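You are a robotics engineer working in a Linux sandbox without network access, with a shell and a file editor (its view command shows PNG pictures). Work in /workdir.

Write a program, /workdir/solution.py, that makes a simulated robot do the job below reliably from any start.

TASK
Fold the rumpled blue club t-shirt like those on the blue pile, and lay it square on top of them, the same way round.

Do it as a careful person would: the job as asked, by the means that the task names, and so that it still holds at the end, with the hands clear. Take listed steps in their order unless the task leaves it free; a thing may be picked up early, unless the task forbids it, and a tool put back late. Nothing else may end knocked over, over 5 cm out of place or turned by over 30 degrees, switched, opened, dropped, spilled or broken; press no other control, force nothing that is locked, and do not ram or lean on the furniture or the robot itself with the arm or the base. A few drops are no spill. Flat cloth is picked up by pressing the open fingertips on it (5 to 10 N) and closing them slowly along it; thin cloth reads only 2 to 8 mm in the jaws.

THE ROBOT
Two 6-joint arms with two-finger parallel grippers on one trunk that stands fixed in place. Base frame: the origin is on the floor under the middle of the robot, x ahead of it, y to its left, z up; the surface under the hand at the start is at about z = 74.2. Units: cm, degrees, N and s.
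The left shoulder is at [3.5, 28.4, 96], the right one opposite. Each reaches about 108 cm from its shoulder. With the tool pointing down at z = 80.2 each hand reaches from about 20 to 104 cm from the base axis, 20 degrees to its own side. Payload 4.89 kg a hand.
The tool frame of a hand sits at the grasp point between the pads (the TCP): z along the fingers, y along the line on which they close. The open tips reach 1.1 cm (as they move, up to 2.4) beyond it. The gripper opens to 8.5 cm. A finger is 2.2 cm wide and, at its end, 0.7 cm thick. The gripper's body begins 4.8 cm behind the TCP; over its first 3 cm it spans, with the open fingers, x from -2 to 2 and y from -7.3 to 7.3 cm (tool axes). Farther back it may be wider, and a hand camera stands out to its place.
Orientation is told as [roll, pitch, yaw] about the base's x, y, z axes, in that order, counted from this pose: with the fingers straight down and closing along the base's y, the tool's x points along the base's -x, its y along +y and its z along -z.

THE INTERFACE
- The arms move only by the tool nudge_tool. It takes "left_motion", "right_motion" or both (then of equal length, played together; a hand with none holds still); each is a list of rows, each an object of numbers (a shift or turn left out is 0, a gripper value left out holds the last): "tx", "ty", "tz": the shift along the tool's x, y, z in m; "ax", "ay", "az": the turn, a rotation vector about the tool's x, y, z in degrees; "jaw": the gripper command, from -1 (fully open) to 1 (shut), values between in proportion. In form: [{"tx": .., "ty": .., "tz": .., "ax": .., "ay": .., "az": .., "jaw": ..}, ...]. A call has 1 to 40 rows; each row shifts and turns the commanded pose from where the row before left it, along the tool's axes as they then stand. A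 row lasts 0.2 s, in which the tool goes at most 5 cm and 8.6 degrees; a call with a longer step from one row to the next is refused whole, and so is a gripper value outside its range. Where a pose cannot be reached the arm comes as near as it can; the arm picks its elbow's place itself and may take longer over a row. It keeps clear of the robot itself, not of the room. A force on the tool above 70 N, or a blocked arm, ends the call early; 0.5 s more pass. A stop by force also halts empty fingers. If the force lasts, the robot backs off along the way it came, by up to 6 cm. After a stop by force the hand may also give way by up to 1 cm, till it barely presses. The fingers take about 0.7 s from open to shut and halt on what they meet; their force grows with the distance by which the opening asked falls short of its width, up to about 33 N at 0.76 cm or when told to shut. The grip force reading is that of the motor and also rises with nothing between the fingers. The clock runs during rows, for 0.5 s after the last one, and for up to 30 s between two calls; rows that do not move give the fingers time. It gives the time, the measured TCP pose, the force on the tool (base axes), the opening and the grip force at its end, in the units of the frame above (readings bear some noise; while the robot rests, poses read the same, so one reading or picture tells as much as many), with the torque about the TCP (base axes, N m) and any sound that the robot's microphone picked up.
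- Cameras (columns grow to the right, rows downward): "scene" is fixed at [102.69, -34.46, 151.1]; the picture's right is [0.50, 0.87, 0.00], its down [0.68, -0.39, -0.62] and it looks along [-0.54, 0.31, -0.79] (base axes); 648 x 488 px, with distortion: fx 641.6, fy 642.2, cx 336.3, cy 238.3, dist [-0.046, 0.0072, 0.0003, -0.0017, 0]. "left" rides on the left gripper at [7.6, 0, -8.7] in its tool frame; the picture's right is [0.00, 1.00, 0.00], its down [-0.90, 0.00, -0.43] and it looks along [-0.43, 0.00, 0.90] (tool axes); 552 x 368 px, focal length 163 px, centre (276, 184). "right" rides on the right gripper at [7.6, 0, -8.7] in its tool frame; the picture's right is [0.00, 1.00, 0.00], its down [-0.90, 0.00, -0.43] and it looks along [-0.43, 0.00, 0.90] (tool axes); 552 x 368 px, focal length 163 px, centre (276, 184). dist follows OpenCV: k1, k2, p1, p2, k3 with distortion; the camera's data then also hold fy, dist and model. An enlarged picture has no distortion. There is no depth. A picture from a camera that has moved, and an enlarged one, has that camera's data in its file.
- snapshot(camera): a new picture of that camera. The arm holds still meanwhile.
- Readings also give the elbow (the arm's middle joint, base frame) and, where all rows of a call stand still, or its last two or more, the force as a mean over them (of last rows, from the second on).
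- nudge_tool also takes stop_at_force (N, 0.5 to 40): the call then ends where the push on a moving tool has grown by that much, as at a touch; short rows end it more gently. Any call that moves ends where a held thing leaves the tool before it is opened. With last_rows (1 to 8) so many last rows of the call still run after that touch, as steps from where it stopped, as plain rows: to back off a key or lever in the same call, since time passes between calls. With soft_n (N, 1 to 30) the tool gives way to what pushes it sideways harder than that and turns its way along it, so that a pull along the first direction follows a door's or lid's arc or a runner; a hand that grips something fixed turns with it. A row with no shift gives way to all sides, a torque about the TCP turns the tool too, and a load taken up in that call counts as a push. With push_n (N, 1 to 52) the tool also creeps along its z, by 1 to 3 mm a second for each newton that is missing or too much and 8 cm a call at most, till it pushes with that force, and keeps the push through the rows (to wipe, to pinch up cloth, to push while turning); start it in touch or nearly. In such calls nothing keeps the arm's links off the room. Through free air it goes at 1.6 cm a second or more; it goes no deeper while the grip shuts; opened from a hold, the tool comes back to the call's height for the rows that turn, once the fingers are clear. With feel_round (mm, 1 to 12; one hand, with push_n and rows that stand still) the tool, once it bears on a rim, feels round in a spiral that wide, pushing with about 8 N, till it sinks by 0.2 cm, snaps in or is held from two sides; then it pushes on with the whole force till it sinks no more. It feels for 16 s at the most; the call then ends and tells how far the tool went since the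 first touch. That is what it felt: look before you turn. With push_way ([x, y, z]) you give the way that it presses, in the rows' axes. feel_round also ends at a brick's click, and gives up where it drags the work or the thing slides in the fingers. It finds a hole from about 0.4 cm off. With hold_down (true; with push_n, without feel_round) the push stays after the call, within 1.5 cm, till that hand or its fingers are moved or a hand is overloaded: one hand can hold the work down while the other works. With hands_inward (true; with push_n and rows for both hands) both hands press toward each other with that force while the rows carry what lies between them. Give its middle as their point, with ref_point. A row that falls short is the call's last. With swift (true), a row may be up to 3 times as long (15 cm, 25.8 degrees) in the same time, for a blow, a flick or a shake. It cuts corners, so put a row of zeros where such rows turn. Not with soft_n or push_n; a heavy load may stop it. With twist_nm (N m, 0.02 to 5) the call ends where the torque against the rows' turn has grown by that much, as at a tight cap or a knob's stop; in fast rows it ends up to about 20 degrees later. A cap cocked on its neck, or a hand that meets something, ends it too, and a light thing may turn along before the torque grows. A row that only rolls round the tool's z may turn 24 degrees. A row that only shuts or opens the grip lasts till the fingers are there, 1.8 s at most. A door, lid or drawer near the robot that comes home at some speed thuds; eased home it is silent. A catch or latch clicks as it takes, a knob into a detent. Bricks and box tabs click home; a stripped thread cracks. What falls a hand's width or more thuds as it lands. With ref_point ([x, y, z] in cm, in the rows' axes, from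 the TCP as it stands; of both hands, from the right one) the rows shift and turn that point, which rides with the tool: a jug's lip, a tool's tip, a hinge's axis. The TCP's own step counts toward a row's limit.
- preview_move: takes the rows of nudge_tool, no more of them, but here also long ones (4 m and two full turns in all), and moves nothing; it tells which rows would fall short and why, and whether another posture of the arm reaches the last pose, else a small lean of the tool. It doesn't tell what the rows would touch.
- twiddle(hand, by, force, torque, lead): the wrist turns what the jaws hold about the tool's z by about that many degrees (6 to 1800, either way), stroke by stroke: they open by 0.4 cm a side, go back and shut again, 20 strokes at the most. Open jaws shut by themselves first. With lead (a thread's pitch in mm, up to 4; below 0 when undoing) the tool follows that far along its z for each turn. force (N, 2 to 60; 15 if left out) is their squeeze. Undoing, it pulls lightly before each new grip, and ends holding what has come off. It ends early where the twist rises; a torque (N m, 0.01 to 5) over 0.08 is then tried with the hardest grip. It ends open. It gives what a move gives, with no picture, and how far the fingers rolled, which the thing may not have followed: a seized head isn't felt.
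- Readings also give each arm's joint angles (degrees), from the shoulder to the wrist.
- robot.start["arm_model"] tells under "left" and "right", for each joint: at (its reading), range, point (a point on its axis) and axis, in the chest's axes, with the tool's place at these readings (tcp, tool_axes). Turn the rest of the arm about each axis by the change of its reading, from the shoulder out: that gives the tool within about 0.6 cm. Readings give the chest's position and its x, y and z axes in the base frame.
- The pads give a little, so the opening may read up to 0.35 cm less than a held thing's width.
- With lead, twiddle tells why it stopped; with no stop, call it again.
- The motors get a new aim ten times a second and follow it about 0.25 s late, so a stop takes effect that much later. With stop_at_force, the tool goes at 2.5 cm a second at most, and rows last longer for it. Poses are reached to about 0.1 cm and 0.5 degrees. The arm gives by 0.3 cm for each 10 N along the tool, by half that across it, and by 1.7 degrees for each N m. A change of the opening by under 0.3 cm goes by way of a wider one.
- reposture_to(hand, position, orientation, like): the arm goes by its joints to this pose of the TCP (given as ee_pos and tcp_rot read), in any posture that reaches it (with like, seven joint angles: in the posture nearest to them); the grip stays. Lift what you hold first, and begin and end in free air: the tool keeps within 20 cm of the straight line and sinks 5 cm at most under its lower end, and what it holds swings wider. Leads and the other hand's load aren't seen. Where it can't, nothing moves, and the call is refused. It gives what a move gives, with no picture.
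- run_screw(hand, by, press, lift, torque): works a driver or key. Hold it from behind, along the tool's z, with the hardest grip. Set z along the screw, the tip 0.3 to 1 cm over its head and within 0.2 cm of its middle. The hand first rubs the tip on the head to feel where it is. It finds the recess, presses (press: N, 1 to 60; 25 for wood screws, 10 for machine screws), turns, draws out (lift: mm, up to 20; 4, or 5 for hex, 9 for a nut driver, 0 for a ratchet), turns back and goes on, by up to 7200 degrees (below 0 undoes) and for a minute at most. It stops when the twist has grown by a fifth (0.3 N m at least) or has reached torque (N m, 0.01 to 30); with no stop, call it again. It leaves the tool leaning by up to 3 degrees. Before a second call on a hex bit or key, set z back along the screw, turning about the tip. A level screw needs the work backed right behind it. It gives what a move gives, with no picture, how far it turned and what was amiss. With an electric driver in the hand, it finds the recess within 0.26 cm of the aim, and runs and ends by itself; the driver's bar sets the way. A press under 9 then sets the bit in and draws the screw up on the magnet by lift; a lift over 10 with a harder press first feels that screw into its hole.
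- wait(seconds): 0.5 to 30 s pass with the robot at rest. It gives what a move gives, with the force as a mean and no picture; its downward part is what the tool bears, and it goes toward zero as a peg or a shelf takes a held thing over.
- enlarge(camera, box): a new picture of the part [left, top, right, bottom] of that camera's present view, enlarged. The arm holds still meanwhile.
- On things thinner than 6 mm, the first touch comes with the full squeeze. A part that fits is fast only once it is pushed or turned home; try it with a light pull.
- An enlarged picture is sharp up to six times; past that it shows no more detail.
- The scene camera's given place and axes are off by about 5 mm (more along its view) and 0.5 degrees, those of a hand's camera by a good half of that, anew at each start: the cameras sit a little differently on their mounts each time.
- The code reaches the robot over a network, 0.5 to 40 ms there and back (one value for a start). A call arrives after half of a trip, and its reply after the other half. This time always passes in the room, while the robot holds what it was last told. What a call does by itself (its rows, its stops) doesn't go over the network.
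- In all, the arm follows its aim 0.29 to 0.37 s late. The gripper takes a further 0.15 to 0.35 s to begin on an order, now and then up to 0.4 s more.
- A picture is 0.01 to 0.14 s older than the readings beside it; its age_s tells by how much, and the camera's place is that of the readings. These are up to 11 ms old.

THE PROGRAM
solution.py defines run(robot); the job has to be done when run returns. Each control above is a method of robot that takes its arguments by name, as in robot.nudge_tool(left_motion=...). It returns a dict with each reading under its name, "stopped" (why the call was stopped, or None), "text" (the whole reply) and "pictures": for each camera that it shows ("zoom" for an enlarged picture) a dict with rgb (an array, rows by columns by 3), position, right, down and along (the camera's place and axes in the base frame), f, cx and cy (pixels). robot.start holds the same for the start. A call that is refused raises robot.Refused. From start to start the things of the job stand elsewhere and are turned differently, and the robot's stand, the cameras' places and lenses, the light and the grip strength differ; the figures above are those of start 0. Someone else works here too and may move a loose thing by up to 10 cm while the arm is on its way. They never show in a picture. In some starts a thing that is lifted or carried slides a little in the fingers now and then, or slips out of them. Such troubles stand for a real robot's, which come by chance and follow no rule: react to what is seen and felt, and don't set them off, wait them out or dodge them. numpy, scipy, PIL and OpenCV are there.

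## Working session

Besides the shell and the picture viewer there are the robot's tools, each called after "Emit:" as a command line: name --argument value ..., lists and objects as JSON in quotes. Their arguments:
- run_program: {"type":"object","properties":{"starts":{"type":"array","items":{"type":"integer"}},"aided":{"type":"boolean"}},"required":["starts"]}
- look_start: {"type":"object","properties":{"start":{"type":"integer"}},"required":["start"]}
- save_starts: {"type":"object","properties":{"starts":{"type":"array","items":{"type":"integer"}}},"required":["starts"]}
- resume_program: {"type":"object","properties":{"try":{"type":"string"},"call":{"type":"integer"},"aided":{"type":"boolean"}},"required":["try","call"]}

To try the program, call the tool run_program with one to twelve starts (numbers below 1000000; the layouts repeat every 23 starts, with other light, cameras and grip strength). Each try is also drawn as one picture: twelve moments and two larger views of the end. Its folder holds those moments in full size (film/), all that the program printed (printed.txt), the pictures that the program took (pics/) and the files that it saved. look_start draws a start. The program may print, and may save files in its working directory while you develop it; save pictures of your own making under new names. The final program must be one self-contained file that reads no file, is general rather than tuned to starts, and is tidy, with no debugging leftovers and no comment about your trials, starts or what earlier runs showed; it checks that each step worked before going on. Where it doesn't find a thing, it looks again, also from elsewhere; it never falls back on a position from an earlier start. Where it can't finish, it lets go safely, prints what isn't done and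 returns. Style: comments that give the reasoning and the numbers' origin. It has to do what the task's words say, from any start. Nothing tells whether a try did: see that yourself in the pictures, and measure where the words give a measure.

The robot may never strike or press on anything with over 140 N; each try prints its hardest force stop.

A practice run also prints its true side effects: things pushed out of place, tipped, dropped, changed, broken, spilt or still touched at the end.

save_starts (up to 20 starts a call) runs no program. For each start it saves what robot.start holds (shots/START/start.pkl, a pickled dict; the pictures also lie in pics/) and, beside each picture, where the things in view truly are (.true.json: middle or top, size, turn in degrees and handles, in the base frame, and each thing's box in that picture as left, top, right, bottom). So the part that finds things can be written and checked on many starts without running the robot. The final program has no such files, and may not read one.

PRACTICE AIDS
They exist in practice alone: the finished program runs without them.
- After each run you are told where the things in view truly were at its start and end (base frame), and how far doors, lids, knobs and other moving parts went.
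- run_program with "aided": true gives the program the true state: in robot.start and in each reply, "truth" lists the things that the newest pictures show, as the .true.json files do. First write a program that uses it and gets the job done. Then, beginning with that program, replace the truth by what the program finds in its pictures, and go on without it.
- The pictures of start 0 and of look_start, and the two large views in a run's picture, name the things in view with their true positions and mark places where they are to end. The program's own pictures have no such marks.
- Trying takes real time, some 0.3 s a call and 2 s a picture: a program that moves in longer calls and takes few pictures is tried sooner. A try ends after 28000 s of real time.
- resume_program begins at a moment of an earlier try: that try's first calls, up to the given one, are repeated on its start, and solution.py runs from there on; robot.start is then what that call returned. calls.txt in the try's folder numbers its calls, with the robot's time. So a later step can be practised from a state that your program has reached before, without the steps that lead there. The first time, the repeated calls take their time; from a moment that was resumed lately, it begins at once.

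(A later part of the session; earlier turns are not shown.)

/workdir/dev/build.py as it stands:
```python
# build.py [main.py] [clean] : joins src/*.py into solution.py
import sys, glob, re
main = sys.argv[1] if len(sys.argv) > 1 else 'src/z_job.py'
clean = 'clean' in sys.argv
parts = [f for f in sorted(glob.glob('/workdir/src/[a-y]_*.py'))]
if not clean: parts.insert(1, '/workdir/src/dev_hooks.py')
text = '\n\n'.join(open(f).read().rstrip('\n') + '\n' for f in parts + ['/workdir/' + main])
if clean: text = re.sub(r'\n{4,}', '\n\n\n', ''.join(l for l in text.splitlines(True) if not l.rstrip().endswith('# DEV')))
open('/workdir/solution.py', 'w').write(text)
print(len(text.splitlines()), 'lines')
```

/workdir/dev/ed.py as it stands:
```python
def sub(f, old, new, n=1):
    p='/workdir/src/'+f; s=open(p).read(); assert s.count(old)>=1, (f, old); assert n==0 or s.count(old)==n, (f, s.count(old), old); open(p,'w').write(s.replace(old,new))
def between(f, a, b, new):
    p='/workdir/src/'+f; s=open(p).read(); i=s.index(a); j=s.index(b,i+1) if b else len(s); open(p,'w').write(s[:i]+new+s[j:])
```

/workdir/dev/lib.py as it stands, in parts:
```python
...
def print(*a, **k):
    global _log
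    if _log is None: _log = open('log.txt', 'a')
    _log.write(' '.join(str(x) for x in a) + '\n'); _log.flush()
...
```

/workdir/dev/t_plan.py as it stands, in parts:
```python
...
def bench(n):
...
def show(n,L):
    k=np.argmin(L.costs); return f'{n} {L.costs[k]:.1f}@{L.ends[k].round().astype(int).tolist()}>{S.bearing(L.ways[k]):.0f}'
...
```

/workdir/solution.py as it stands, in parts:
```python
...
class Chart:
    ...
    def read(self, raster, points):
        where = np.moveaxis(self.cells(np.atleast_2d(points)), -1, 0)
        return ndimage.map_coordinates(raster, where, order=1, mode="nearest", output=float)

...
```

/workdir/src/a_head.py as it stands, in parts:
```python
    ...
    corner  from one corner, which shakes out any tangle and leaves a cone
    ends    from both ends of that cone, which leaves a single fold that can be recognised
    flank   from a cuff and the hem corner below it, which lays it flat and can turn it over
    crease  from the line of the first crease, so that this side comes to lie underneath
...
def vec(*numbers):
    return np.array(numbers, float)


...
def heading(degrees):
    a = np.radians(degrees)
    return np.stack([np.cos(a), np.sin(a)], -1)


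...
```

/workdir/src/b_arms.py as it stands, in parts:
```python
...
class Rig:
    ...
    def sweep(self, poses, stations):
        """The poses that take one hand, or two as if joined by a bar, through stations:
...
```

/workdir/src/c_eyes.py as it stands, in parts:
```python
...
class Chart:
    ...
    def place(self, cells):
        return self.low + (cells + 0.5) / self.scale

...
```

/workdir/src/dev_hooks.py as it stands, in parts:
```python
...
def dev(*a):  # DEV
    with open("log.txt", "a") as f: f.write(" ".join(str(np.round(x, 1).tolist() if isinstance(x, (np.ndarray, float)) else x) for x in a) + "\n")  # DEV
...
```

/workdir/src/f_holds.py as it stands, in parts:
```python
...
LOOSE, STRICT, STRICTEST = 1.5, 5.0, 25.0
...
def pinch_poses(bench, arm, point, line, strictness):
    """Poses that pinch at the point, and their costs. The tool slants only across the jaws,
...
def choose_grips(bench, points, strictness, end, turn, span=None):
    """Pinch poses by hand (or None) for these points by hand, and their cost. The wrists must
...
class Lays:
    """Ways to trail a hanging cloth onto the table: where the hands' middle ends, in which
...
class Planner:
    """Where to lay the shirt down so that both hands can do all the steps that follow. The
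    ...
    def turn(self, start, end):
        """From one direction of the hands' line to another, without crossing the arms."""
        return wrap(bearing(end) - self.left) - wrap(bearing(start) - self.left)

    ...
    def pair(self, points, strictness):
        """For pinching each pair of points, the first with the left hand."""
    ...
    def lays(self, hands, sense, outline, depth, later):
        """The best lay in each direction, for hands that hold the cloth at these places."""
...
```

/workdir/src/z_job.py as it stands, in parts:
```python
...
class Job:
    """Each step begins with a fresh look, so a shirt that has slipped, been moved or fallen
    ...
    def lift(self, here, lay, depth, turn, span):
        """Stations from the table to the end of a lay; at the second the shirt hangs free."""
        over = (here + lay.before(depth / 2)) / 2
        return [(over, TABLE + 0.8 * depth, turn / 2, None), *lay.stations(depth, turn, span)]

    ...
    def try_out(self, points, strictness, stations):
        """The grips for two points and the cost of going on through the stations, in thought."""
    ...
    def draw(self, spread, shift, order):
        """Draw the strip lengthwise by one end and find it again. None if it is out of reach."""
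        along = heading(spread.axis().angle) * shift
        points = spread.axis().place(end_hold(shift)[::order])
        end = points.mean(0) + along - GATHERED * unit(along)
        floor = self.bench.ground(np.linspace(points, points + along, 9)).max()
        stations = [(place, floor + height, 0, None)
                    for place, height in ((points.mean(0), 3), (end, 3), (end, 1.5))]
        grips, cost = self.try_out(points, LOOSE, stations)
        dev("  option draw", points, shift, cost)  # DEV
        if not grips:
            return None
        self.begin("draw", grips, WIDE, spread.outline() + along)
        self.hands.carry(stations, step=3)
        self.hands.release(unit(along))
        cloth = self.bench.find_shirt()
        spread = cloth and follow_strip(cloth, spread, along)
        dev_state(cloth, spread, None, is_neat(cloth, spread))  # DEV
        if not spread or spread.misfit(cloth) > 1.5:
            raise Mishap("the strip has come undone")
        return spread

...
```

```bash
cd /workdir && sed -i "s#'src/#'#" /tmp/e1.py && python3 /tmp/e1.py && python3 dev/build.py && (python3 dev/t_turn.py 024 022 > /tmp/a.txt 2>&1 &  python3 dev/t_turn.py 023 021 > /tmp/b.txt 2>&1; wait); cat /tmp/a.txt /tmp/b.txt | cut -c1-170 | grep -B1 "^   " | grep -v "^--"
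```

```text
2109 lines
024 301 L2 9 corner -> ['corner'] 10s
         turning 1 [[-0.7, -7.2], [16.0, -49.7]] 43.2
024 303 L4 29 corner -> ['corner'] 1s
         turning 1 [[-0.2, -4.1], [14.8, -48.5]] 6.4
         option ends [[-0.2, -4.1], [14.8, -48.5]] own 0.0 lay 6.4 [21.0, -27.0] 0.0 turn -18.7 estimate 5.6 strain inf
         option ends [[-0.2, -4.1], [14.8, -48.5]] own 0.0 lay 6.6 [36.0, -19.5] 10.0 turn -8.7 estimate 5.6 strain inf
024 303 L4 33 corner -> ['ends'] 1s
         turning 1 [[-0.6, -6.4], [16.3, -50.1]] 6.5
         option ends [[-0.6, -6.4], [16.3, -50.1]] own 0.0 lay 6.5 [21.0, -27.0] 0.0 turn -21.1 estimate 8.4 strain 11.8
         option ends [[-0.6, -6.4], [16.3, -50.1]] own 0.0 lay 7.2 [21.0, -27.0] -10.0 turn -31.1 estimate 8.4 strain 12.6
024 303 L4 37 corner -> ['ends'] 1s
         turning 1 [[-0.4, -7.5], [16.3, -51.3]] 6.2
         option ends [[-0.4, -7.5], [16.3, -51.3]] own 0.0 lay 6.2 [21.0, -27.0] 0.0 turn -20.9 estimate 8.1 strain 10.9
         option ends [[-0.4, -7.5], [16.3, -51.3]] own 0.0 lay 7.0 [30.0, -25.5] 10.0 turn -10.9 estimate 8.1 strain 15.2
024 303 L4 41 corner -> ['ends'] 0s
         turning 1 [[0.9, -2.7], [13.2, -48.1]] 6.5
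         option ends [[0.9, -2.7], [13.2, -48.1]] own 0.0 lay 6.5 [21.0, -27.0] 0.0 turn -15.1 estimate 1.3 strain 4.3
         option ends [[0.9, -2.7], [13.2, -48.1]] own 0.0 lay 6.8 [37.5, -19.5] 10.0 turn -5.1 estimate 1.3 strain 3.0
024 303 L4 45 corner -> ['ends'] 1s
         turning 1 [[-0.2, -8.6], [17.3, -51.7]] 6.4
         option ends [[-0.2, -8.6], [17.3, -51.7]] own 0.0 lay 6.4 [21.0, -27.0] 0.0 turn -22.1 estimate 7.2 strain 11.1
         option ends [[-0.2, -8.6], [17.3, -51.7]] own 0.0 lay 6.9 [30.0, -25.5] 10.0 turn -12.1 estimate 7.2 strain 15.3
024 303 L4 49 corner -> ['ends'] 1s
         turning 1 [[-0.7, -7.4], [16.6, -51.1]] 6.3
         option ends [[-0.7, -7.4], [16.6, -51.1]] own 0.0 lay 6.3 [21.0, -27.0] 0.0 turn -21.6 estimate 9.4 strain 11.7
         option ends [[-0.7, -7.4], [16.6, -51.1]] own 0.0 lay 6.9 [21.0, -27.0] -10.0 turn -31.6 estimate 9.4 strain 13.9
024 303 L4 53 corner -> ['ends'] 0s
         turning -1 [[3.1, -5.8], [16.4, -50.7]] 6.0
         option ends [[3.1, -5.8], [16.4, -50.7]] own 0.0 lay 6.0 [19.5, -27.0] 0.0 turn -16.5 estimate 0.6 strain 1.9
024 303 L4 73 corner -> ['ends'] 0s
         turning 1 [[-0.5, -7.7], [17.2, -52.1]] 6.0
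         option ends [[-0.5, -7.7], [17.2, -52.1]] own 0.0 lay 6.0 [21.0, -27.0] 0.0 turn -21.8 estimate 8.7 strain 11.0
         option ends [[-0.5, -7.7], [17.2, -52.1]] own 0.0 lay 6.4 [21.0, -27.0] -10.0 turn -31.8 estimate 8.7 strain 10.9
024 303 L4 85 corner -> ['ends'] 1s
         turning -1 [[26.7, -0.4], [35.3, -46.7]] 1.5
         option ends [[26.7, -0.4], [35.3, -46.7]] own 0.0 lay 1.5 [10.5, -25.5] -160.0 turn 9.5 estimate 15.0 strain 13.7
024 303 L4 95 corner -> ['corner'] 0s
         turning -1 [[-0.6, -3.9], [16.0, -47.7]] 457.8
024 303 L4 99 corner -> ['corner'] 1s
         turning 1 [[0.0, -4.3], [16.9, -48.4]] 5.8
         option ends [[0.0, -4.3], [16.9, -48.4]] own 0.0 lay 5.8 [19.5, -27.0] 0.0 turn -20.9 estimate 4.6 strain inf
         option ends [[0.0, -4.3], [16.9, -48.4]] own 0.0 lay 6.0 [19.5, -27.0] -10.0 turn -30.9 estimate 4.6 strain inf
024 321 L22 9 corner -> ['corner'] 6s
         turning 1 [[0.8, -4.4], [16.7, -47.0]] 38.8
024 326 L4 9 corner -> ['corner'] 0s
         turning -1 [[-0.3, -6.0], [17.7, -48.2]] 51.5
022 232 L2 17 corner -> ['ends'] 0s
         turning 1 [[-0.3, -5.3], [14.1, -49.3]] 10.0
         option ends [[-0.3, -5.3], [14.1, -49.3]] own 0.0 lay 10.0 [18.0, -22.5] -30.0 turn -48.0 estimate 5.2 strain 4.3
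023 280 L4 9 corner -> ['corner'] 1s
         turning 1 [[0.1, -6.3], [17.1, -49.2]] 2.8
         option ends [[0.1, -6.3], [17.1, -49.2]] own 0.0 lay 2.8 [19.5, -27.0] -10.0 turn -31.5 estimate 4.7 strain inf
         option ends [[0.1, -6.3], [17.1, -49.2]] own 0.0 lay 3.7 [19.5, -27.0] 0.0 turn -21.5 estimate 4.7 strain inf
023 298 L22 116 corner -> ['ends'] 0s
         turning -1 [[0.9, -3.5], [16.5, -46.8]] 4.1
         option ends [[0.9, -3.5], [16.5, -46.8]] own 0.0 lay 4.1 [19.5, -25.5] -10.0 turn -29.8 estimate 1.5 strain 3.5
         option ends [[0.9, -3.5], [16.5, -46.8]] own 0.0 lay 4.9 [18.0, -25.5] 0.0 turn -19.8 estimate 1.5 strain 4.5
021 211 L4 19 corner -> ['ends'] 0s
         turning 1 [[2.8, -10.0], [15.4, -49.7]] 24.2
         turning -1 [[2.8, -10.0], [15.4, -49.7]] 363.8
         option ends [[2.8, -10.0], [15.4, -49.7]] own 0.0 lay 24.2 [28.5, -22.5] -10.0 turn -27.7 estimate 1.5 strain 4.5
         option ends [[2.8, -10.0], [15.4, -49.7]] own 0.0 lay 25.9 [34.5, -19.5] 0.0 turn -17.7 estimate 1.5 strain 3.0
```

```bash
cd /workdir && cat > /tmp/t.py <<'EOF'
import sys; sys.path.insert(0,'/workdir/dev')
from t_plan import *
b=bench(4); P=S.Planner(b); print({h:a.root.round(1) for h,a in b.rig.arms.items()},P.left)
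for p in ([-0.2,-4.1],[0,-4.3],[0.1,-6.3],[-0.6,-6.4],[0.9,-2.7],[1,-4],[0.5,-4.5],[2,-5],[-0.5,-7.7]):
    poses,c=S.pinch_poses(b,b.rig.arms['left'],S.vec(*p),S.vec(*p)-S.vec(14.8,-48.5),S.LOOSE)
    print(p,len(poses),[(poses[k,3:].round().tolist(),c[k].round(1)) for k in np.argsort(c)[:3]])
    pts=np.array([p,[14.8,-48.5]])
    for end,ang in (([21,-27],0),([30,-25.5],10)):
        lay=S.Lays(S.vec(*end),S.heading(ang),1,0); turn=P.turn(pts[0]-pts[1],lay.lines)
        st=S.Job.lift(None,pts.mean(0),lay,33,turn,47)
        g,cost=S.choose_grips(b,dict(zip(S.HANDS,pts)),S.LOOSE,S.vec(*end),turn,47)
        try: r=b.rig.sweep(g,st)[1]
        except S.Mishap as m:
            r='fail'
            for k in range(1,len(st)+1):
                try: b.rig.sweep(g,st[:k])
                except S.Mishap: r=('fail at',k,st[k-1]); break
        print('    ',end,g['left'].round(),g['right'].round(),round(cost,1),r)
EOF
python3 /tmp/t.py
```

```text
{'left': array([-31. ,  83.3,  96. ]), 'right': array([-31. ,  -0.7,  96. ])} 90.0
[-0.2, -4.1] 121 [([-26.0, 9.0, -4.0], np.float64(0.8)), ([-206.0, 9.0, -4.0], np.float64(0.8)), ([-191.0, 10.0, -2.0], np.float64(1.1))]Traceback (most recent call last):
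  File "/tmp/t.py", line 12, in <module>
    try: r=b.rig.sweep(g,st)[1]
           ~~~~~~~~~~~^^^^^^
  File "/workdir/solution.py", line 343, in sweep
    places = np.array([pose[:2] for pose in poses.values()])
                                            ^^^^^^^^^^^^
AttributeError: 'NoneType' object has no attribute 'values'
```

```bash
cd /workdir && cat > /tmp/t.py <<'EOF'
import sys; sys.path.insert(0,'/workdir/dev')
from t_plan import *
b=bench(4); P=S.Planner(b)
print('u=',*[f'{u:5d}' for u in range(-1,7)])
for v in range(-2,-10,-1):
    print(v,*[f"{min(99,S.choose_grips(b,dict(left=S.vec(u,v),right=S.vec(15,-49)),S.LOOSE,S.vec(21,-27),-20,47)[1]):5.1f}" for u in range(-1,7)],'|',*[f"{min(99,S.choose_grips(b,dict(left=S.vec(u,v),right=S.vec(26,-25)),S.LOOSE,S.vec(21,-27),-20,30)[1]):5.1f}" for u in range(-1,7)],'|',*[f"{P.pair(np.array([[S.vec(u,v),S.vec(26,-25)]]),S.LOOSE)[0]:5.1f}" for u in range(-1,7)])
def ends(self,sense,d):
        half = 24
        outline = np.array([(depth, side * (half + 1 - depth / 4)) for depth in range(0, 33, 8) for side in (-1, 1)])
        holds = [np.array([(d, half), (26, 5)]), np.array([(26, -5), (d, -half)])]
        def later(lays):
            costs = np.minimum([self.pair(lays.place(hold), S.LOOSE) for hold in holds], 15)
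            return 0.5 * (costs.min(0) + costs.mean(0))
        return self.lays(dict(left=half, right=-half), sense, outline, S.DIAGONAL, later)
for n in (4,2,6,0,7,1,3,9,15,17):
    P=S.Planner(bench(n)); print(n,*[show((s,d),ends(P,s,d)) for s in (1,-1) for d in (1,-1)])
EOF
python3 /tmp/t.py
```

```text
u=    -1     0     1     2     3     4     5     6
-2   6.5   3.1   1.6   1.0   0.6   0.4   0.2   0.1 |   3.6   2.4   1.5   1.4   1.1   1.0   0.9   1.0 |  14.4   9.0   6.0   5.0   5.0   5.1   5.1   5.1
-3  99.0   5.5   1.7   1.1   0.7   0.5   0.4   0.3 |  99.0   5.5   1.5   1.5   1.1   1.1   1.1   1.1 |   9.6   4.2   1.2   0.2   0.2   0.3   0.3   0.4
-4  99.0  99.0   3.6   1.2   0.8   0.6   0.4   0.3 |  99.0   6.2   2.7   1.6   1.1   1.1   1.1   1.2 |   9.8   4.4   1.3   0.3   0.4   0.4   0.5   0.5
-5  99.0  99.0   3.9   1.3   0.9   0.7   0.7   0.6 |  99.0   7.8   4.4   2.1   1.4   1.3   1.3   1.4 |  10.0   4.6   1.4   0.5   0.5   0.6   0.7   0.7
-6  10.2  99.0   4.5   1.3   1.0   0.8   0.7   0.6 |  10.6  99.0   5.5   2.2   1.7   1.6   1.4   1.6 |  10.2   4.8   1.6   0.7   0.7   0.8   0.8   0.9
-7  10.0  99.0   5.3   1.9   1.3   0.9   0.9   1.0 |  10.5  10.5   6.1   2.1   1.7   1.7   2.1   1.9 |  10.4   4.9   1.8   0.9   0.9   1.0   1.1   1.1
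-8  10.3  10.9   6.1   2.4   1.4   1.2   1.1   1.0 |  10.6  10.3   6.6   2.0   1.7   2.1   2.1   2.1 |  10.5   5.1   2.0   1.1   1.2   1.2   1.3   1.4
-9  10.4  10.2   6.7   2.5   1.5   1.2   1.3   2.0 |  10.7  10.3   6.8   2.3   1.8   1.6   2.1   2.7 |  10.6   5.3   2.3   1.4   1.4   1.5   1.6   1.7
4 (1, 1) 9.4@[33, -24]>10 (1, -1) 9.5@[32, -26]>10 (-1, 1) 5.8@[9, -28]>-160 (-1, -1) 9.2@[6, -27]>-170
2 (1, 1) 7.5@[28, -27]>10 (1, -1) 7.8@[28, -27]>10 (-1, 1) 4.8@[9, -28]>-160 (-1, -1) 8.2@[6, -27]>-170
6 (1, 1) 6.9@[30, -26]>0 (1, -1) 7.1@[28, -26]>0 (-1, 1) 4.2@[9, -28]>-160 (-1, -1) 5.2@[8, -27]>-170
0 (1, 1) 0.7@[28, -27]>-10 (1, -1) 0.9@[28, -27]>0 (-1, 1) 3.8@[6, -28]>-170 (-1, -1) 3.8@[8, -28]>-170
7 (1, 1) 0.0@[39, -26]>0 (1, -1) 0.0@[39, -26]>0 (-1, 1) 0.5@[6, -28]>-170 (-1, -1) 0.6@[8, -28]>-170
1 (1, 1) 0.6@[32, -30]>-20 (1, -1) 0.7@[30, -30]>-20 (-1, 1) 5.2@[0, -27]>180 (-1, -1) 7.5@[3, -27]>180
3 (1, 1) 1.0@[28, -30]>-20 (1, -1) 1.2@[28, -30]>-20 (-1, 1) 10.6@[0, -27]>180 (-1, -1) 12.9@[2, -27]>170
9 (1, 1) 3.2@[27, -28]>-20 (1, -1) 3.6@[27, -28]>-20 (-1, 1) 31.5@[20, 0]>110 (-1, -1) 31.5@[20, 0]>110
15 (1, 1) 3.3@[27, -28]>-20 (1, -1) 3.6@[27, -28]>-20 (-1, 1) 33.1@[20, 0]>110 (-1, -1) 33.1@[20, 0]>110
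17 (1, 1) 3.2@[27, -28]>-20 (1, -1) 3.6@[27, -28]>-20 (-1, 1) 33.3@[20, 0]>110 (-1, -1) 33.3@[20, 0]>110
```

```bash
cd /workdir && cat > /tmp/e2.py <<'EOF'
import sys; sys.path.insert(0,'/workdir/dev')
from ed import *
sub('a_head.py','''    ends    from both ends of that cone, which leaves a single fold that can be recognised
''','''    ends    from both ends of that cone, which leaves a single fold that can be recognised;
            once more, the other way up, if the corner that is needed next lies underneath
''')
sub('z_job.py','''        grips, cost = self.try_out(points, LOOSE, stations)
        dev("  option draw", points, shift, cost)  # DEV''','''        grips, _ = self.try_out(points, LOOSE, stations)
        dev("  option draw", points, shift, _)  # DEV''')
EOF
python3 /tmp/e2.py && python3 dev/build.py && (python3 dev/fake.py 0 1 2 3 4 5 6 7 8 9 10 27 50 73 > /tmp/a.txt 2>&1 &  python3 dev/fake.py 11 12 13 14 15 16 17 18 19 20 21 22 45 68 > /tmp/b.txt 2>&1; wait); cat /tmp/a.txt /tmp/b.txt | cut -c1-200
```

```text
2110 lines
0 160s cpu20 gap2 corner ends flank crease tuck stack ['STACK [-1.   2.8] [-0.8 -3. ] True']
1 157s cpu24 gap2 corner ends flank crease tuck stack ['STACK [-0.8  3.2] [-0.8 -2.4] True']
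2 235s cpu16 gap2 corner ends corner ends flank crease tuck draw stack ['DRAW', 'STACK [-1.  3.] [-0.8 -3. ] True']
3 166s cpu23 gap2 corner ends flank crease tuck stack ['STACK [-0.8  2. ] [-0.8 -3.4] True']
4 262s cpu13 gap2 corner ends corner ends ends flank crease tuck draw stack ['DRAW', 'STACK [-1.  3.] [-0.8 -3. ] True']
5 167s cpu35 gap2 corner ends flank crease tuck stack ['STACK [-0.6  2.2] [-0.8 -3.4] True']
6 231s cpu19 gap2 corner ends corner ends flank crease tuck draw stack ['DRAW', 'STACK [-1.  3.] [-0.8 -3. ] True']
7 161s cpu26 gap2 corner ends flank crease tuck stack ['STACK [-0.8  2.8] [-0.8 -3. ] True']
8 157s cpu24 gap2 corner ends flank crease tuck stack ['STACK [-0.8  3.2] [-0.8 -2.4] True']
9 221s cpu31 gap2 corner ends flank crease tuck crease tuck draw stack ['DRAW', 'STACK [-1.   3.4] [-0.8 -2.2] True']
10 153s cpu31 gap2 corner ends flank crease tuck stack ['STACK [-0.8  3. ] [-0.6 -3. ] True']
27 292s cpu15 gap2 corner ends corner ends ends flank flank crease tuck draw stack ['DRAW', 'STACK [-1.  3.] [-0.8 -3. ] True']
50 317s cpu14 gap2 corner ends corner ends ends flank flank flank crease tuck draw stack ['DRAW', 'STACK [-1.   3.6] [-0.8 -2. ] True']
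73 259s cpu14 gap2 corner ends corner ends ends flank crease tuck draw stack ['DRAW', 'STACK [-1.  3.] [-0.8 -3. ] True']
11 155s cpu26 gap2 corner ends flank crease tuck stack ['STACK [-0.8  3. ] [-0.6 -3. ] True']
12 155s cpu24 gap2 corner ends flank crease tuck stack ['STACK [-0.8  3.2] [-0.8 -2.2] True']
13 156s cpu40 gap3 corner ends flank crease tuck stack ['STACK [-0.8  3.6] [-0.8 -3.6] True']
14 198s cpu24 gap2 corner ends flank flank crease tuck stack ['STACK [-0.8  3.2] [-0.6 -3. ] True']
15 193s cpu32 gap1 corner ends flank flank crease tuck stack ['STACK [-1.   3.8] [-0.6 -3.4] True']
16 192s cpu25 gap2 corner ends flank flank crease tuck stack ['STACK [-0.8  3. ] [-0.8 -2.8] True']
17 179s cpu28 gap2 corner ends flank crease tuck draw stack ['DRAW', 'STACK [-0.8  2.2] [-0.6 -3.4] True']
18 162s cpu25 gap2 corner ends flank crease tuck stack ['STACK [-0.8  3. ] [-0.8 -2.8] True']
19 163s cpu29 gap2 corner ends flank crease tuck stack ['STACK [-0.8  2.8] [-0.8 -3. ] True']
20 158s cpu24 gap2 corner ends flank crease tuck stack ['STACK [-0.8  3.2] [-0.8 -2.2] True']
21 165s cpu35 gap2 corner ends flank crease tuck stack ['STACK [-0.6  2.4] [-0.8 -3.2] True']
22 232s cpu11 gap2 corner ends corner ends flank crease tuck draw stack ['DRAW', 'STACK [-1.  3.] [-0.8 -3. ] True']
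45 396s cpu15 gap2 corner ends corner ends flank flank flank flank corner ends flank crease tuck draw stack ['DRAW', 'STACK [-1.2  4.2] [-0.8 -2.4] True']
68 393s cpu14 gap2 corner ends corner ends flank flank flank flank corner ends flank crease tuck draw stack ['DRAW', 'STACK [-1.4  4.2] [-1.  -2.4] True']
```

```bash
cd /workdir && grep -E "STEP|STATE|option|MISHAP" runs/fake_start45/log.txt | sed -n '/STEP flank/,$p' | cut -c1-200 | head -50; python3 dev/all.py fake 260 6 45:15-30 50:15-30
```

```text
STEP flank left [27.6, -1.0, 74.8, -212.6, 29.5, -18.9] right [9.8, -27.6, 74.2, -122.6, -0.0, -0.0]
STATE 15 A1417 P0 D0.28 x1.5 p0.1 b1 
STATE 15 A1417 P0 fold 0.09+0.0 up0 D0.28 x1.5 p0.1 b1 
  option flank [[1.6, -10.9], [13.0, -42.1]] own 25.0 lay 40.2 [24.0, -21.0] 10.0 turn -10.1 estimate 2.0 strain 8.6
  option flank [[1.6, -10.9], [13.0, -42.1]] own 25.0 lay 44.1 [30.0, -18.0] 20.0 turn -0.1 estimate 2.0 strain 8.7
STEP flank left [1.5, -11.6, 74.7, 80.1, -4.3, -24.6] right [13.0, -42.1, 74.2, -69.9, 0.0, -0.0]
STATE 17 A1110 P105 U0.55 x2.6 p0.9 b-7 
STATE 17 A1110 P105 fold 0.06+0.0 up1 U0.55 x2.6 p0.9 b-7 
  option flank [[19.5, -3.9], [21.1, -39.8]] own 25.0 lay 40.2 [24.0, -21.0] 10.0 turn 7.6 estimate 2.2 strain 5.6
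STEP flank left [19.6, -4.6, 74.8, 92.4, 1.3, -30.0] right [21.1, -39.8, 74.2, -87.6, 0.0, -0.0]
STATE 19 A1111 P106 U1.43 x8.4 p0.7 b0 
STATE 19 A1111 P106 fold 0.07+0.0 up1 U1.43 x8.4 p0.7 b0 
  option crease [[-0.8, -25.2], [15.6, -46.3]] own 0.0 lay 33.8 [6.0, -25.5] -170.0 turn -27.9 estimate 15.0 strain inf
  option crease [[-0.8, -25.2], [15.6, -46.3]] own 0.0 lay 34.2 [1.5, -22.5] 180.0 turn -37.9 estimate 15.0 strain inf
  option flank [[19.6, -3.5], [19.9, -36.1]] own 33.0 lay 40.2 [24.0, -21.0] 10.0 turn 9.5 estimate 2.1 strain 5.6
STEP flank left [19.6, -4.2, 74.8, 90.5, 0.3, -30.0] right [19.9, -36.1, 74.2, -89.5, 0.0, -0.0]
STATE 21 A992 P8 D1.46 x1.7 p-0.4 b1 
STATE 21 A992 P8 fold 1.21+0.0 up0 D1.46 x1.7 p-0.4 b1 
STEP corner right [1.9, -49.1, 74.2, -60.0, 0.0, -0.0]
STATE 23 A565 P0
STATE 23 A565 P0
  option ends [[-0.0, -6.9], [9.5, -50.8]] own -59.9 lay 7.8 [4.5, -27.0] -170.0 turn -2.3 estimate 5.8 strain inf
  option ends [[-0.0, -6.9], [9.5, -50.8]] own -61.9 lay 10.1 [28.5, -27.0] 10.0 turn -2.3 estimate 5.8 strain inf
  option ends [[-0.0, -6.9], [9.5, -50.8]] own -59.9 lay 8.1 [9.0, -28.5] -160.0 turn 7.7 estimate 5.8 strain inf
  option ends [[-0.0, -6.9], [9.5, -50.8]] own -61.9 lay 10.2 [28.5, -25.5] 0.0 turn -12.3 estimate 5.8 strain 12.9
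  option ends [[16.2, -9.5], [9.5, -50.8]] own -53.0 lay 7.8 [4.5, -27.0] -170.0 turn 19.1 estimate 4.5 strain 16.0
  option ends [[16.2, -9.5], [9.5, -50.8]] own -55.0 lay 10.2 [28.5, -25.5] 0.0 turn 9.1 estimate 4.5 strain 6.2
  option ends [[16.2, -9.5], [9.5, -50.8]] own -55.0 lay 10.1 [28.5, -27.0] 10.0 turn 19.1 estimate 4.5 strain 14.7
  option ends [[16.2, -9.5], [9.5, -50.8]] own -53.0 lay 8.1 [9.0, -28.5] -160.0 turn 29.1 estimate 4.5 strain 16.0
STEP ends left [-0.1, -7.5, 74.5, -92.7, -0.7, -15.0] right [9.5, -50.8, 74.2, -77.7, 0.0, -0.0]
STATE 25 A999 P27 D1.19 x4.4 p20.1 b-16 
STATE 25 A999 P27 fold 0.06+0.0 up1
  option flank [[25.8, -0.8], [10.0, -28.5]] own 33.0 lay 40.2 [24.0, -21.0] 10.0 turn 39.7 estimate 15.0 strain 10.3
STEP flank left [26.4, -1.1, 74.8, -209.7, 30.4, -17.4] right [10.0, -28.5, 74.2, -119.7, -0.0, -0.0]
STATE 27 A1084 P105 U0.40 x2.0 p0.8 b-6 
STATE 27 A1084 P105 fold 0.05+0.0 up1 U0.40 x2.0 p0.8 b-6 
  option crease [[6.0, -2.2], [21.7, -36.2]] own 6.2 lay 23.1 [19.5, -24.0] 0.0 turn -24.8 estimate 2.1 strain 2.5
STEP crease left [6.2, -2.6, 74.4, -65.2, 4.2, -9.1] right [21.7, -36.2, 74.2, -65.2, 0.0, -0.0]
STATE 29 A886 P105 U0.06 x0.3 p0.5 b0 [7.1 7.9] neat
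  option tuck [[2.2, -3.2], [2.3, -41.1]] 1.0
STEP tuck left [2.1, -3.6, 74.4, -104.8, -2.6, -9.7] right [2.3, -41.1, 74.2, -89.8, 0.0, -0.0]
STATE 31 A712 P105 U0.04 x0.1 p0.7 b0 [9.5 8.5] [7.1 7.8] neat
  option draw [[16.4, -3.8], [4.0, -3.9]] 16 4.4
STEP draw left [16.3, -4.5, 74.8, 75.1, -7.7, -29.0] right [4.3, -3.9, 74.3, 0.1, 5.0, 0.0]
STATE 33 A403 P0 U1.08 x0.2 p0.7 b0 [9.5 8.5] [7.1 7.8]
  option stack [[6.7, -8.3], [13.5, -8.2]] 15.6
  option stack [[6.2, -8.3], [14.0, -8.2]] 12.2
  option stack [[5.7, -8.3], [14.5, -8.2]] 12.7
  option stack [[5.1, -8.3], [15.1, -8.2]] 12.2
STEP stack left [6.9, -8.5, 74.9, -14.4, 38.7, -9.9] right [13.4, -8.2, 74.7, 0.6, -25.0, -0.3]
```

View /workdir/dev/m.png

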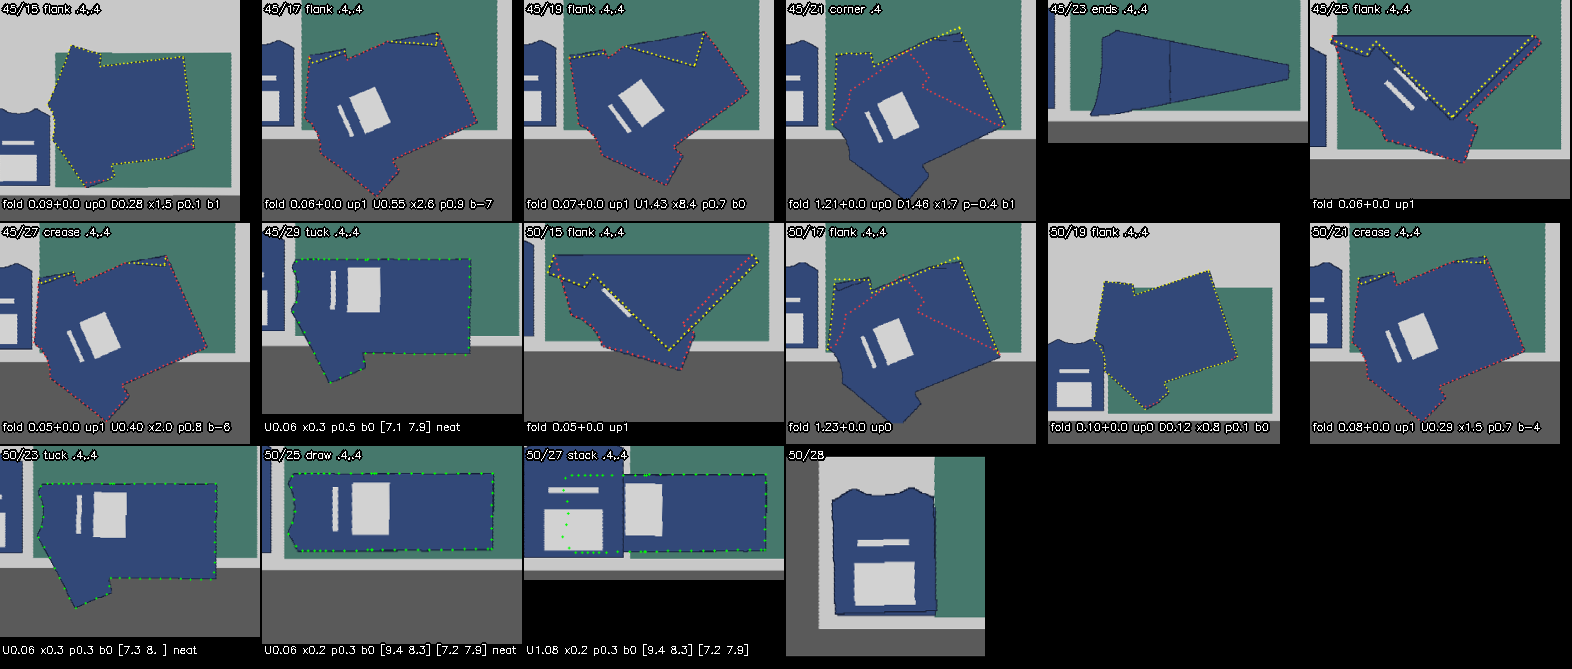

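```bash
cd /workdir && rm -rf dev/src_025 && cp -r src dev/src_025 && python3 dev/build.py src/z_job.py clean && python3 -m py_compile solution.py && grep -nE "DEV|dev\(|dev_|pickle|open\(|imwrite|print\(" solution.py; awk 'length>100' solution.py | wc -l; python3 -m pyflakes solution.py 2>&1 | head; python3 - <<'EOF'
import ast,re,builtins
src=open('/workdir/solution.py').read(); t=ast.parse(src)
names=set()
for n in ast.walk(t):
    if isinstance(n,(ast.FunctionDef,ast.ClassDef)): names.add(n.name)
for n in t.body:
    if isinstance(n,ast.Assign):
        for x in ast.walk(n.targets[0]):
            if isinstance(x,ast.Name): names.add(x.id)
print('used once:',[n for n in names if len(re.findall(r'\b'+n+r'\b',src))<2])
for f in ast.walk(t):
    if isinstance(f,ast.FunctionDef):
        st={x.id for x in ast.walk(f) if isinstance(x,ast.Name) and isinstance(x.ctx,ast.Store)}|{a.arg for a in f.args.args}; ld={x.id for x in ast.walk(f) if isinstance(x,ast.Name) and isinstance(x.ctx,ast.Load)}
        u=st-ld-{'_','self'}
        if u: print(f.name,u)
EOF
sed -e "s#^            if g<1.0.*##" -e "s#steps=\[(l.split.*#steps=[]#" dev/fake.py > dev/fake_clean.py && python3 dev/fake_clean.py 0 4; grep -n "Returns the mat" -B2 -A2 solution.py
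```

```text
2053 lines
641:def with_print(view, blue):
718:    mask, marks = with_print(view, view.blue & ~hidden)
2044:            print("The hands could not be cleared:", trouble)
2052:        print("The shirt is not folded and stacked:", trouble)
0
python3.13: No module named pyflakes
used once: []
__init__ {'mask'}
0 160s cpu23 gap2  ['STACK [-1.   2.8] [-0.8 -3. ] True']
4 262s cpu12 gap2  ['DRAW', 'STACK [-1.  3.] [-0.8 -3. ] True']
995-def find_mat(rig):
996-    """Lay the working frame on the mat: origin at its near left corner, x away from the robot.
997:    Returns the mat's far right corner and a view of the table round it."""
998-    views = [View(rig.camera(picture), vec(10, -110), vec(140, 110), TABLE, 2,
999-                  None if name == "scene" else CLEAR_ROWS)
```

```bash
cd /workdir && sed -i "s/Returns the mat's far right corner and a view of the table round it\./Returns the mat's far right corner./" src/e_bench.py && rm -rf dev/src_025 && cp -r src dev/src_025 && python3 dev/build.py src/z_job.py clean && python3 -m py_compile solution.py && md5sum solution.py && cp solution.py dev/solution_025.py
```

```text
2053 lines
08d97cc5b3fa62ddd0744b9c7b6cd3f6  solution.py
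```

Emit:
run_program --starts '[345,346,347,348,349,350,351,352,353,354,355,356]'

```text
start 345: the program ran to its end; ended at 305 s after 103 calls; force stops 0; side effects: none; picture: runs/025_start345/film.png
truly, at the start (base frame, cm): blue club t-shirt middle [78.2, -9.6, 76.2]; folded blue t-shirt middle [50.0, -11.2, 77.1], turned -89.0 degrees; folded blue t-shirt middle [51.0, -10.8, 75.0], turned -91.0 degrees; yellow polishing cloth middle [89.4, -48.6, 75.7]
truly, at the end (base frame, cm): blue club t-shirt middle [49.2, -11.4, 79.3]

start 346: the program ran to its end; ended at 345 s after 120 calls; force stops 0; side effects: none; picture: runs/025_start346/film.png
truly, at the start (base frame, cm): blue club t-shirt middle [70.5, 15.1, 76.2]; folded blue t-shirt middle [50.4, -0.9, 77.1], turned -44.0 degrees; folded blue t-shirt middle [50.8, 0.1, 75.0], turned -46.0 degrees
truly, at the end (base frame, cm): blue club t-shirt middle [49.5, -1.0, 79.5]; door middle [58.1, 93.5, 99.9], turned to 0.0 degrees (shut 0.0, open 100.0); door lever middle [78.5, 73.1, 102.1], turned to -0.0 degrees (shut 0.0, open 40.0)
truly, parts that move: door turns from 0 (shut) to 100 (open) degrees: 0 at the start, 0 to 0 on the way, 0 at the end; door lever turns from 0 (shut) to 40 (open) degrees: -0 at the start, -0 to -0 on the way, -0 at the end

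start 347: the program ran to its end; ended at 3078 s after 992 calls; force stops 0; side effects: none; picture: runs/025_start347/film.png
truly, at the start (base frame, cm): blue club t-shirt middle [82.6, -22.2, 76.2]; folded blue t-shirt middle [55.0, -26.2, 77.1], turned -89.0 degrees; folded blue t-shirt middle [56.0, -25.8, 75.0], turned -91.0 degrees
truly, at the end (base frame, cm): blue club t-shirt middle [53.6, -58.9, 74.7]
The shirt is not folded and stacked: the shirt would not lie as it should

start 348: the program ran to its end; ended at 438 s after 140 calls; force stops 0; side effects: none; picture: runs/025_start348/film.png
truly, at the start (base frame, cm): blue club t-shirt middle [79.1, 20.0, 76.2]; folded blue t-shirt middle [53.9, 2.6, 77.1], turned -44.0 degrees; door lever middle [82.1, 76.6, 102.1], turned to -0.0 degrees (shut 0.0, open 40.0); folded blue t-shirt middle [54.3, 3.6, 75.0], turned -46.0 degrees
truly, at the end (base frame, cm): blue club t-shirt middle [53.3, 2.7, 79.8]
truly, parts that move: door lever turns from 0 (shut) to 40 (open) degrees: -0 at the start, -0 to -0 on the way, -0 at the end

start 349: the program ran to its end; ended at 1906 s after 631 calls; force stops 0; side effects: none; picture: runs/025_start349/film.png
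truly, at the start (base frame, cm): blue club t-shirt middle [77.9, -35.0, 76.2]; folded blue t-shirt middle [50.0, -31.2, 77.1], turned -89.0 degrees; folded blue t-shirt middle [51.0, -30.8, 75.0], turned -91.0 degrees
truly, at the end (base frame, cm): blue club t-shirt middle [49.3, -30.9, 79.7]; folded blue t-shirt middle [49.4, -29.9, 77.1], turned -84.0 degrees

start 350: the program ran to its end; ended at 838 s after 276 calls; force stops 0; side effects: none; picture: runs/025_start350/film.png
truly, at the start (base frame, cm): blue club t-shirt middle [77.8, 27.5, 76.2]; folded blue t-shirt middle [57.5, 6.2, 77.1], turned -44.0 degrees; folded blue t-shirt middle [57.9, 7.2, 75.0], turned -46.0 degrees
truly, at the end (base frame, cm): blue club t-shirt middle [54.9, 7.0, 79.4]

start 351: the program ran to its end; ended at 1347 s after 434 calls; force stops 0; side effects: none; picture: runs/025_start351/film.png
truly, at the start (base frame, cm): blue club t-shirt middle [81.2, -30.8, 76.2]; folded blue t-shirt middle [50.0, -26.2, 77.1], turned -89.0 degrees; folded blue t-shirt middle [51.0, -25.8, 75.0], turned -91.0 degrees
truly, at the end (base frame, cm): blue club t-shirt middle [49.3, -24.8, 79.5]; brown mailer right front ear middle [23.2, 74.4, 74.1], turned to -0.0 degrees (shut 90.0, open 0.0)
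truly, parts that move: brown mailer right front ear turns from 90 (shut) to 0 (open) degrees: -0 at the start, -0 to -0 on the way, -0 at the end; brown mailer right inner wall turns from 90 (shut) to 0 (open) degrees: -0 at the start, -0 to -0 on the way, -0 at the end

start 352: the program ran to its end; ended at 279 s after 93 calls; force stops 0; side effects: none; picture: runs/025_start352/film.png
truly, at the start (base frame, cm): blue club t-shirt middle [67.7, -8.4, 76.3]; yellow polishing cloth middle [79.4, -38.7, 75.7]; folded blue t-shirt middle [40.0, -1.3, 77.1], turned -89.0 degrees; folded blue t-shirt middle [41.0, -0.9, 75.0], turned -91.0 degrees
truly, at the end (base frame, cm): blue club t-shirt middle [39.1, -0.1, 79.6]

start 353: the program ran to its end; ended at 244 s after 82 calls; force stops 0; side effects: none; picture: runs/025_start353/film.png
truly, at the start (base frame, cm): blue club t-shirt middle [72.8, 24.7, 76.2]; folded blue t-shirt middle [53.9, 2.6, 77.1], turned -44.0 degrees; door lever middle [82.1, 76.6, 102.1], turned to -0.0 degrees (shut 0.0, open 40.0); folded blue t-shirt middle [54.3, 3.6, 75.0], turned -46.0 degrees
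truly, at the end (base frame, cm): blue club t-shirt middle [52.2, 2.4, 79.4]
truly, parts that move: door lever turns from 0 (shut) to 40 (open) degrees: -0 at the start, -0 to -0 on the way, -0 at the end

start 354: the program ran to its end; ended at 464 s after 156 calls; force stops 0; side effects: none; picture: runs/025_start354/film.png
truly, at the start (base frame, cm): blue club t-shirt middle [83.9, 27.3, 76.2]; folded blue t-shirt middle [61.0, 9.7, 77.1], turned -44.0 degrees; folded blue t-shirt middle [61.4, 10.7, 75.0], turned -46.0 degrees
truly, at the end (base frame, cm): blue club t-shirt middle [59.2, 9.7, 79.2]

start 355: the program ran to its end; ended at 358 s after 117 calls; force stops 0; side effects: none; picture: runs/025_start355/film.png
truly, at the start (base frame, cm): blue club t-shirt middle [74.1, -2.8, 76.2]; yellow polishing cloth middle [84.4, -33.7, 75.7]; folded blue t-shirt middle [45.0, 3.7, 77.1], turned -89.0 degrees
truly, at the end (base frame, cm): blue club t-shirt middle [43.6, 3.6, 79.5]

start 356: the program ran to its end; ended at 238 s after 81 calls; force stops 0; side effects: none; picture: runs/025_start356/film.png
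truly, at the start (base frame, cm): blue club t-shirt middle [75.2, -1.1, 76.2]; folded blue t-shirt middle [45.0, 3.7, 77.1], turned -89.0 degrees; yellow polishing cloth middle [84.4, -33.7, 75.7]; folded blue t-shirt middle [46.0, 4.1, 75.0], turned -91.0 degrees
truly, at the end (base frame, cm): blue club t-shirt middle [43.8, 3.1, 79.7]
```

```bash
cd /workdir; cat dev/ends.py; ls runs/025_start347 runs/025_start347/film; ls runs/025_start347/pics | tail -5; ls runs/025_start347/pics | wc -l; tail -5 runs/025_start347/calls.txt | cut -c1-300; for s in $(seq 345 356); do echo $s $(stat -c %y runs/025_start$s/film.png); done; python3 dev/ends.py 025 $(seq 345 356)
```

```text
# ends.py RUN starts : crop round the pile in the film's last frame
import sys, glob, numpy as np, cv2
tiles=[]
for s in sys.argv[2:]:
    d=f'/workdir/runs/{sys.argv[1]}_start{s}'; im=cv2.imread(sorted(glob.glob(d+'/film/*.png'))[-1]); f=np.float32(cv2.GaussianBlur(im,(0,0),1))+2
    m=np.uint8((np.log(f[...,0]/f[...,1])>.35)&(np.log(f[...,0]/f[...,2])>.6)&(f[...,1]<110))
    m=cv2.morphologyEx(m,cv2.MORPH_CLOSE,np.ones((9,9)))
    n,l,st,c=cv2.connectedComponentsWithStats(m); k=1+np.argmax(st[1:,4]); x,y,w,h=st[k,:4]; r=int(max(w,h*1.3)*.62); cx,cy=x+w//2,y+h//2
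    t=cv2.getRectSubPix(im,(2*r,int(1.5*r)),(float(cx),float(cy))); t=cv2.resize(np.uint8(255*(t/255.)**.75),(440,330),interpolation=cv2.INTER_CUBIC)
    cv2.putText(t,s,(4,16),0,.55,(0,0,255),2); tiles.append(t)
while len(tiles)%4: tiles.append(tiles[0]*0)
cv2.imwrite('/workdir/dev/m.png',np.vstack([np.hstack(tiles[i:i+4]) for i in range(0,len(tiles),4)]))
runs/025_start347:
calls.txt
film
film.png
pics
printed.txt
solution.py

runs/025_start347/film:
00_0s.png
01_71s.png
02_135s.png
03_287s.png
04_456s.png
05_709s.png
06_977s.png
07_1208s.png
08_1496s.png
09_2064s.png
10_2546s.png
11_3078s.png
981_zoom.png
992_zoom.json
992_zoom.png
994_zoom.json
994_zoom.png
350
988 3064.8 s nudge_tool
989 3065.9 s nudge_tool
990 3069.8 s nudge_tool
991 3072.0 s nudge_tool
992 3077.8 s nudge_tool
345 1970-01-01 00:00:00.000000000 +0000
346 1970-01-01 00:00:00.000000000 +0000
347 1970-01-01 00:00:00.000000000 +0000
348 1970-01-01 00:00:00.000000000 +0000
349 1970-01-01 00:00:00.000000000 +0000
350 1970-01-01 00:00:00.000000000 +0000
351 1970-01-01 00:00:00.000000000 +0000
352 1970-01-01 00:00:00.000000000 +0000
353 1970-01-01 00:00:00.000000000 +0000
354 1970-01-01 00:00:00.000000000 +0000
355 1970-01-01 00:00:00.000000000 +0000
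356 1970-01-01 00:00:00.000000000 +0000
```

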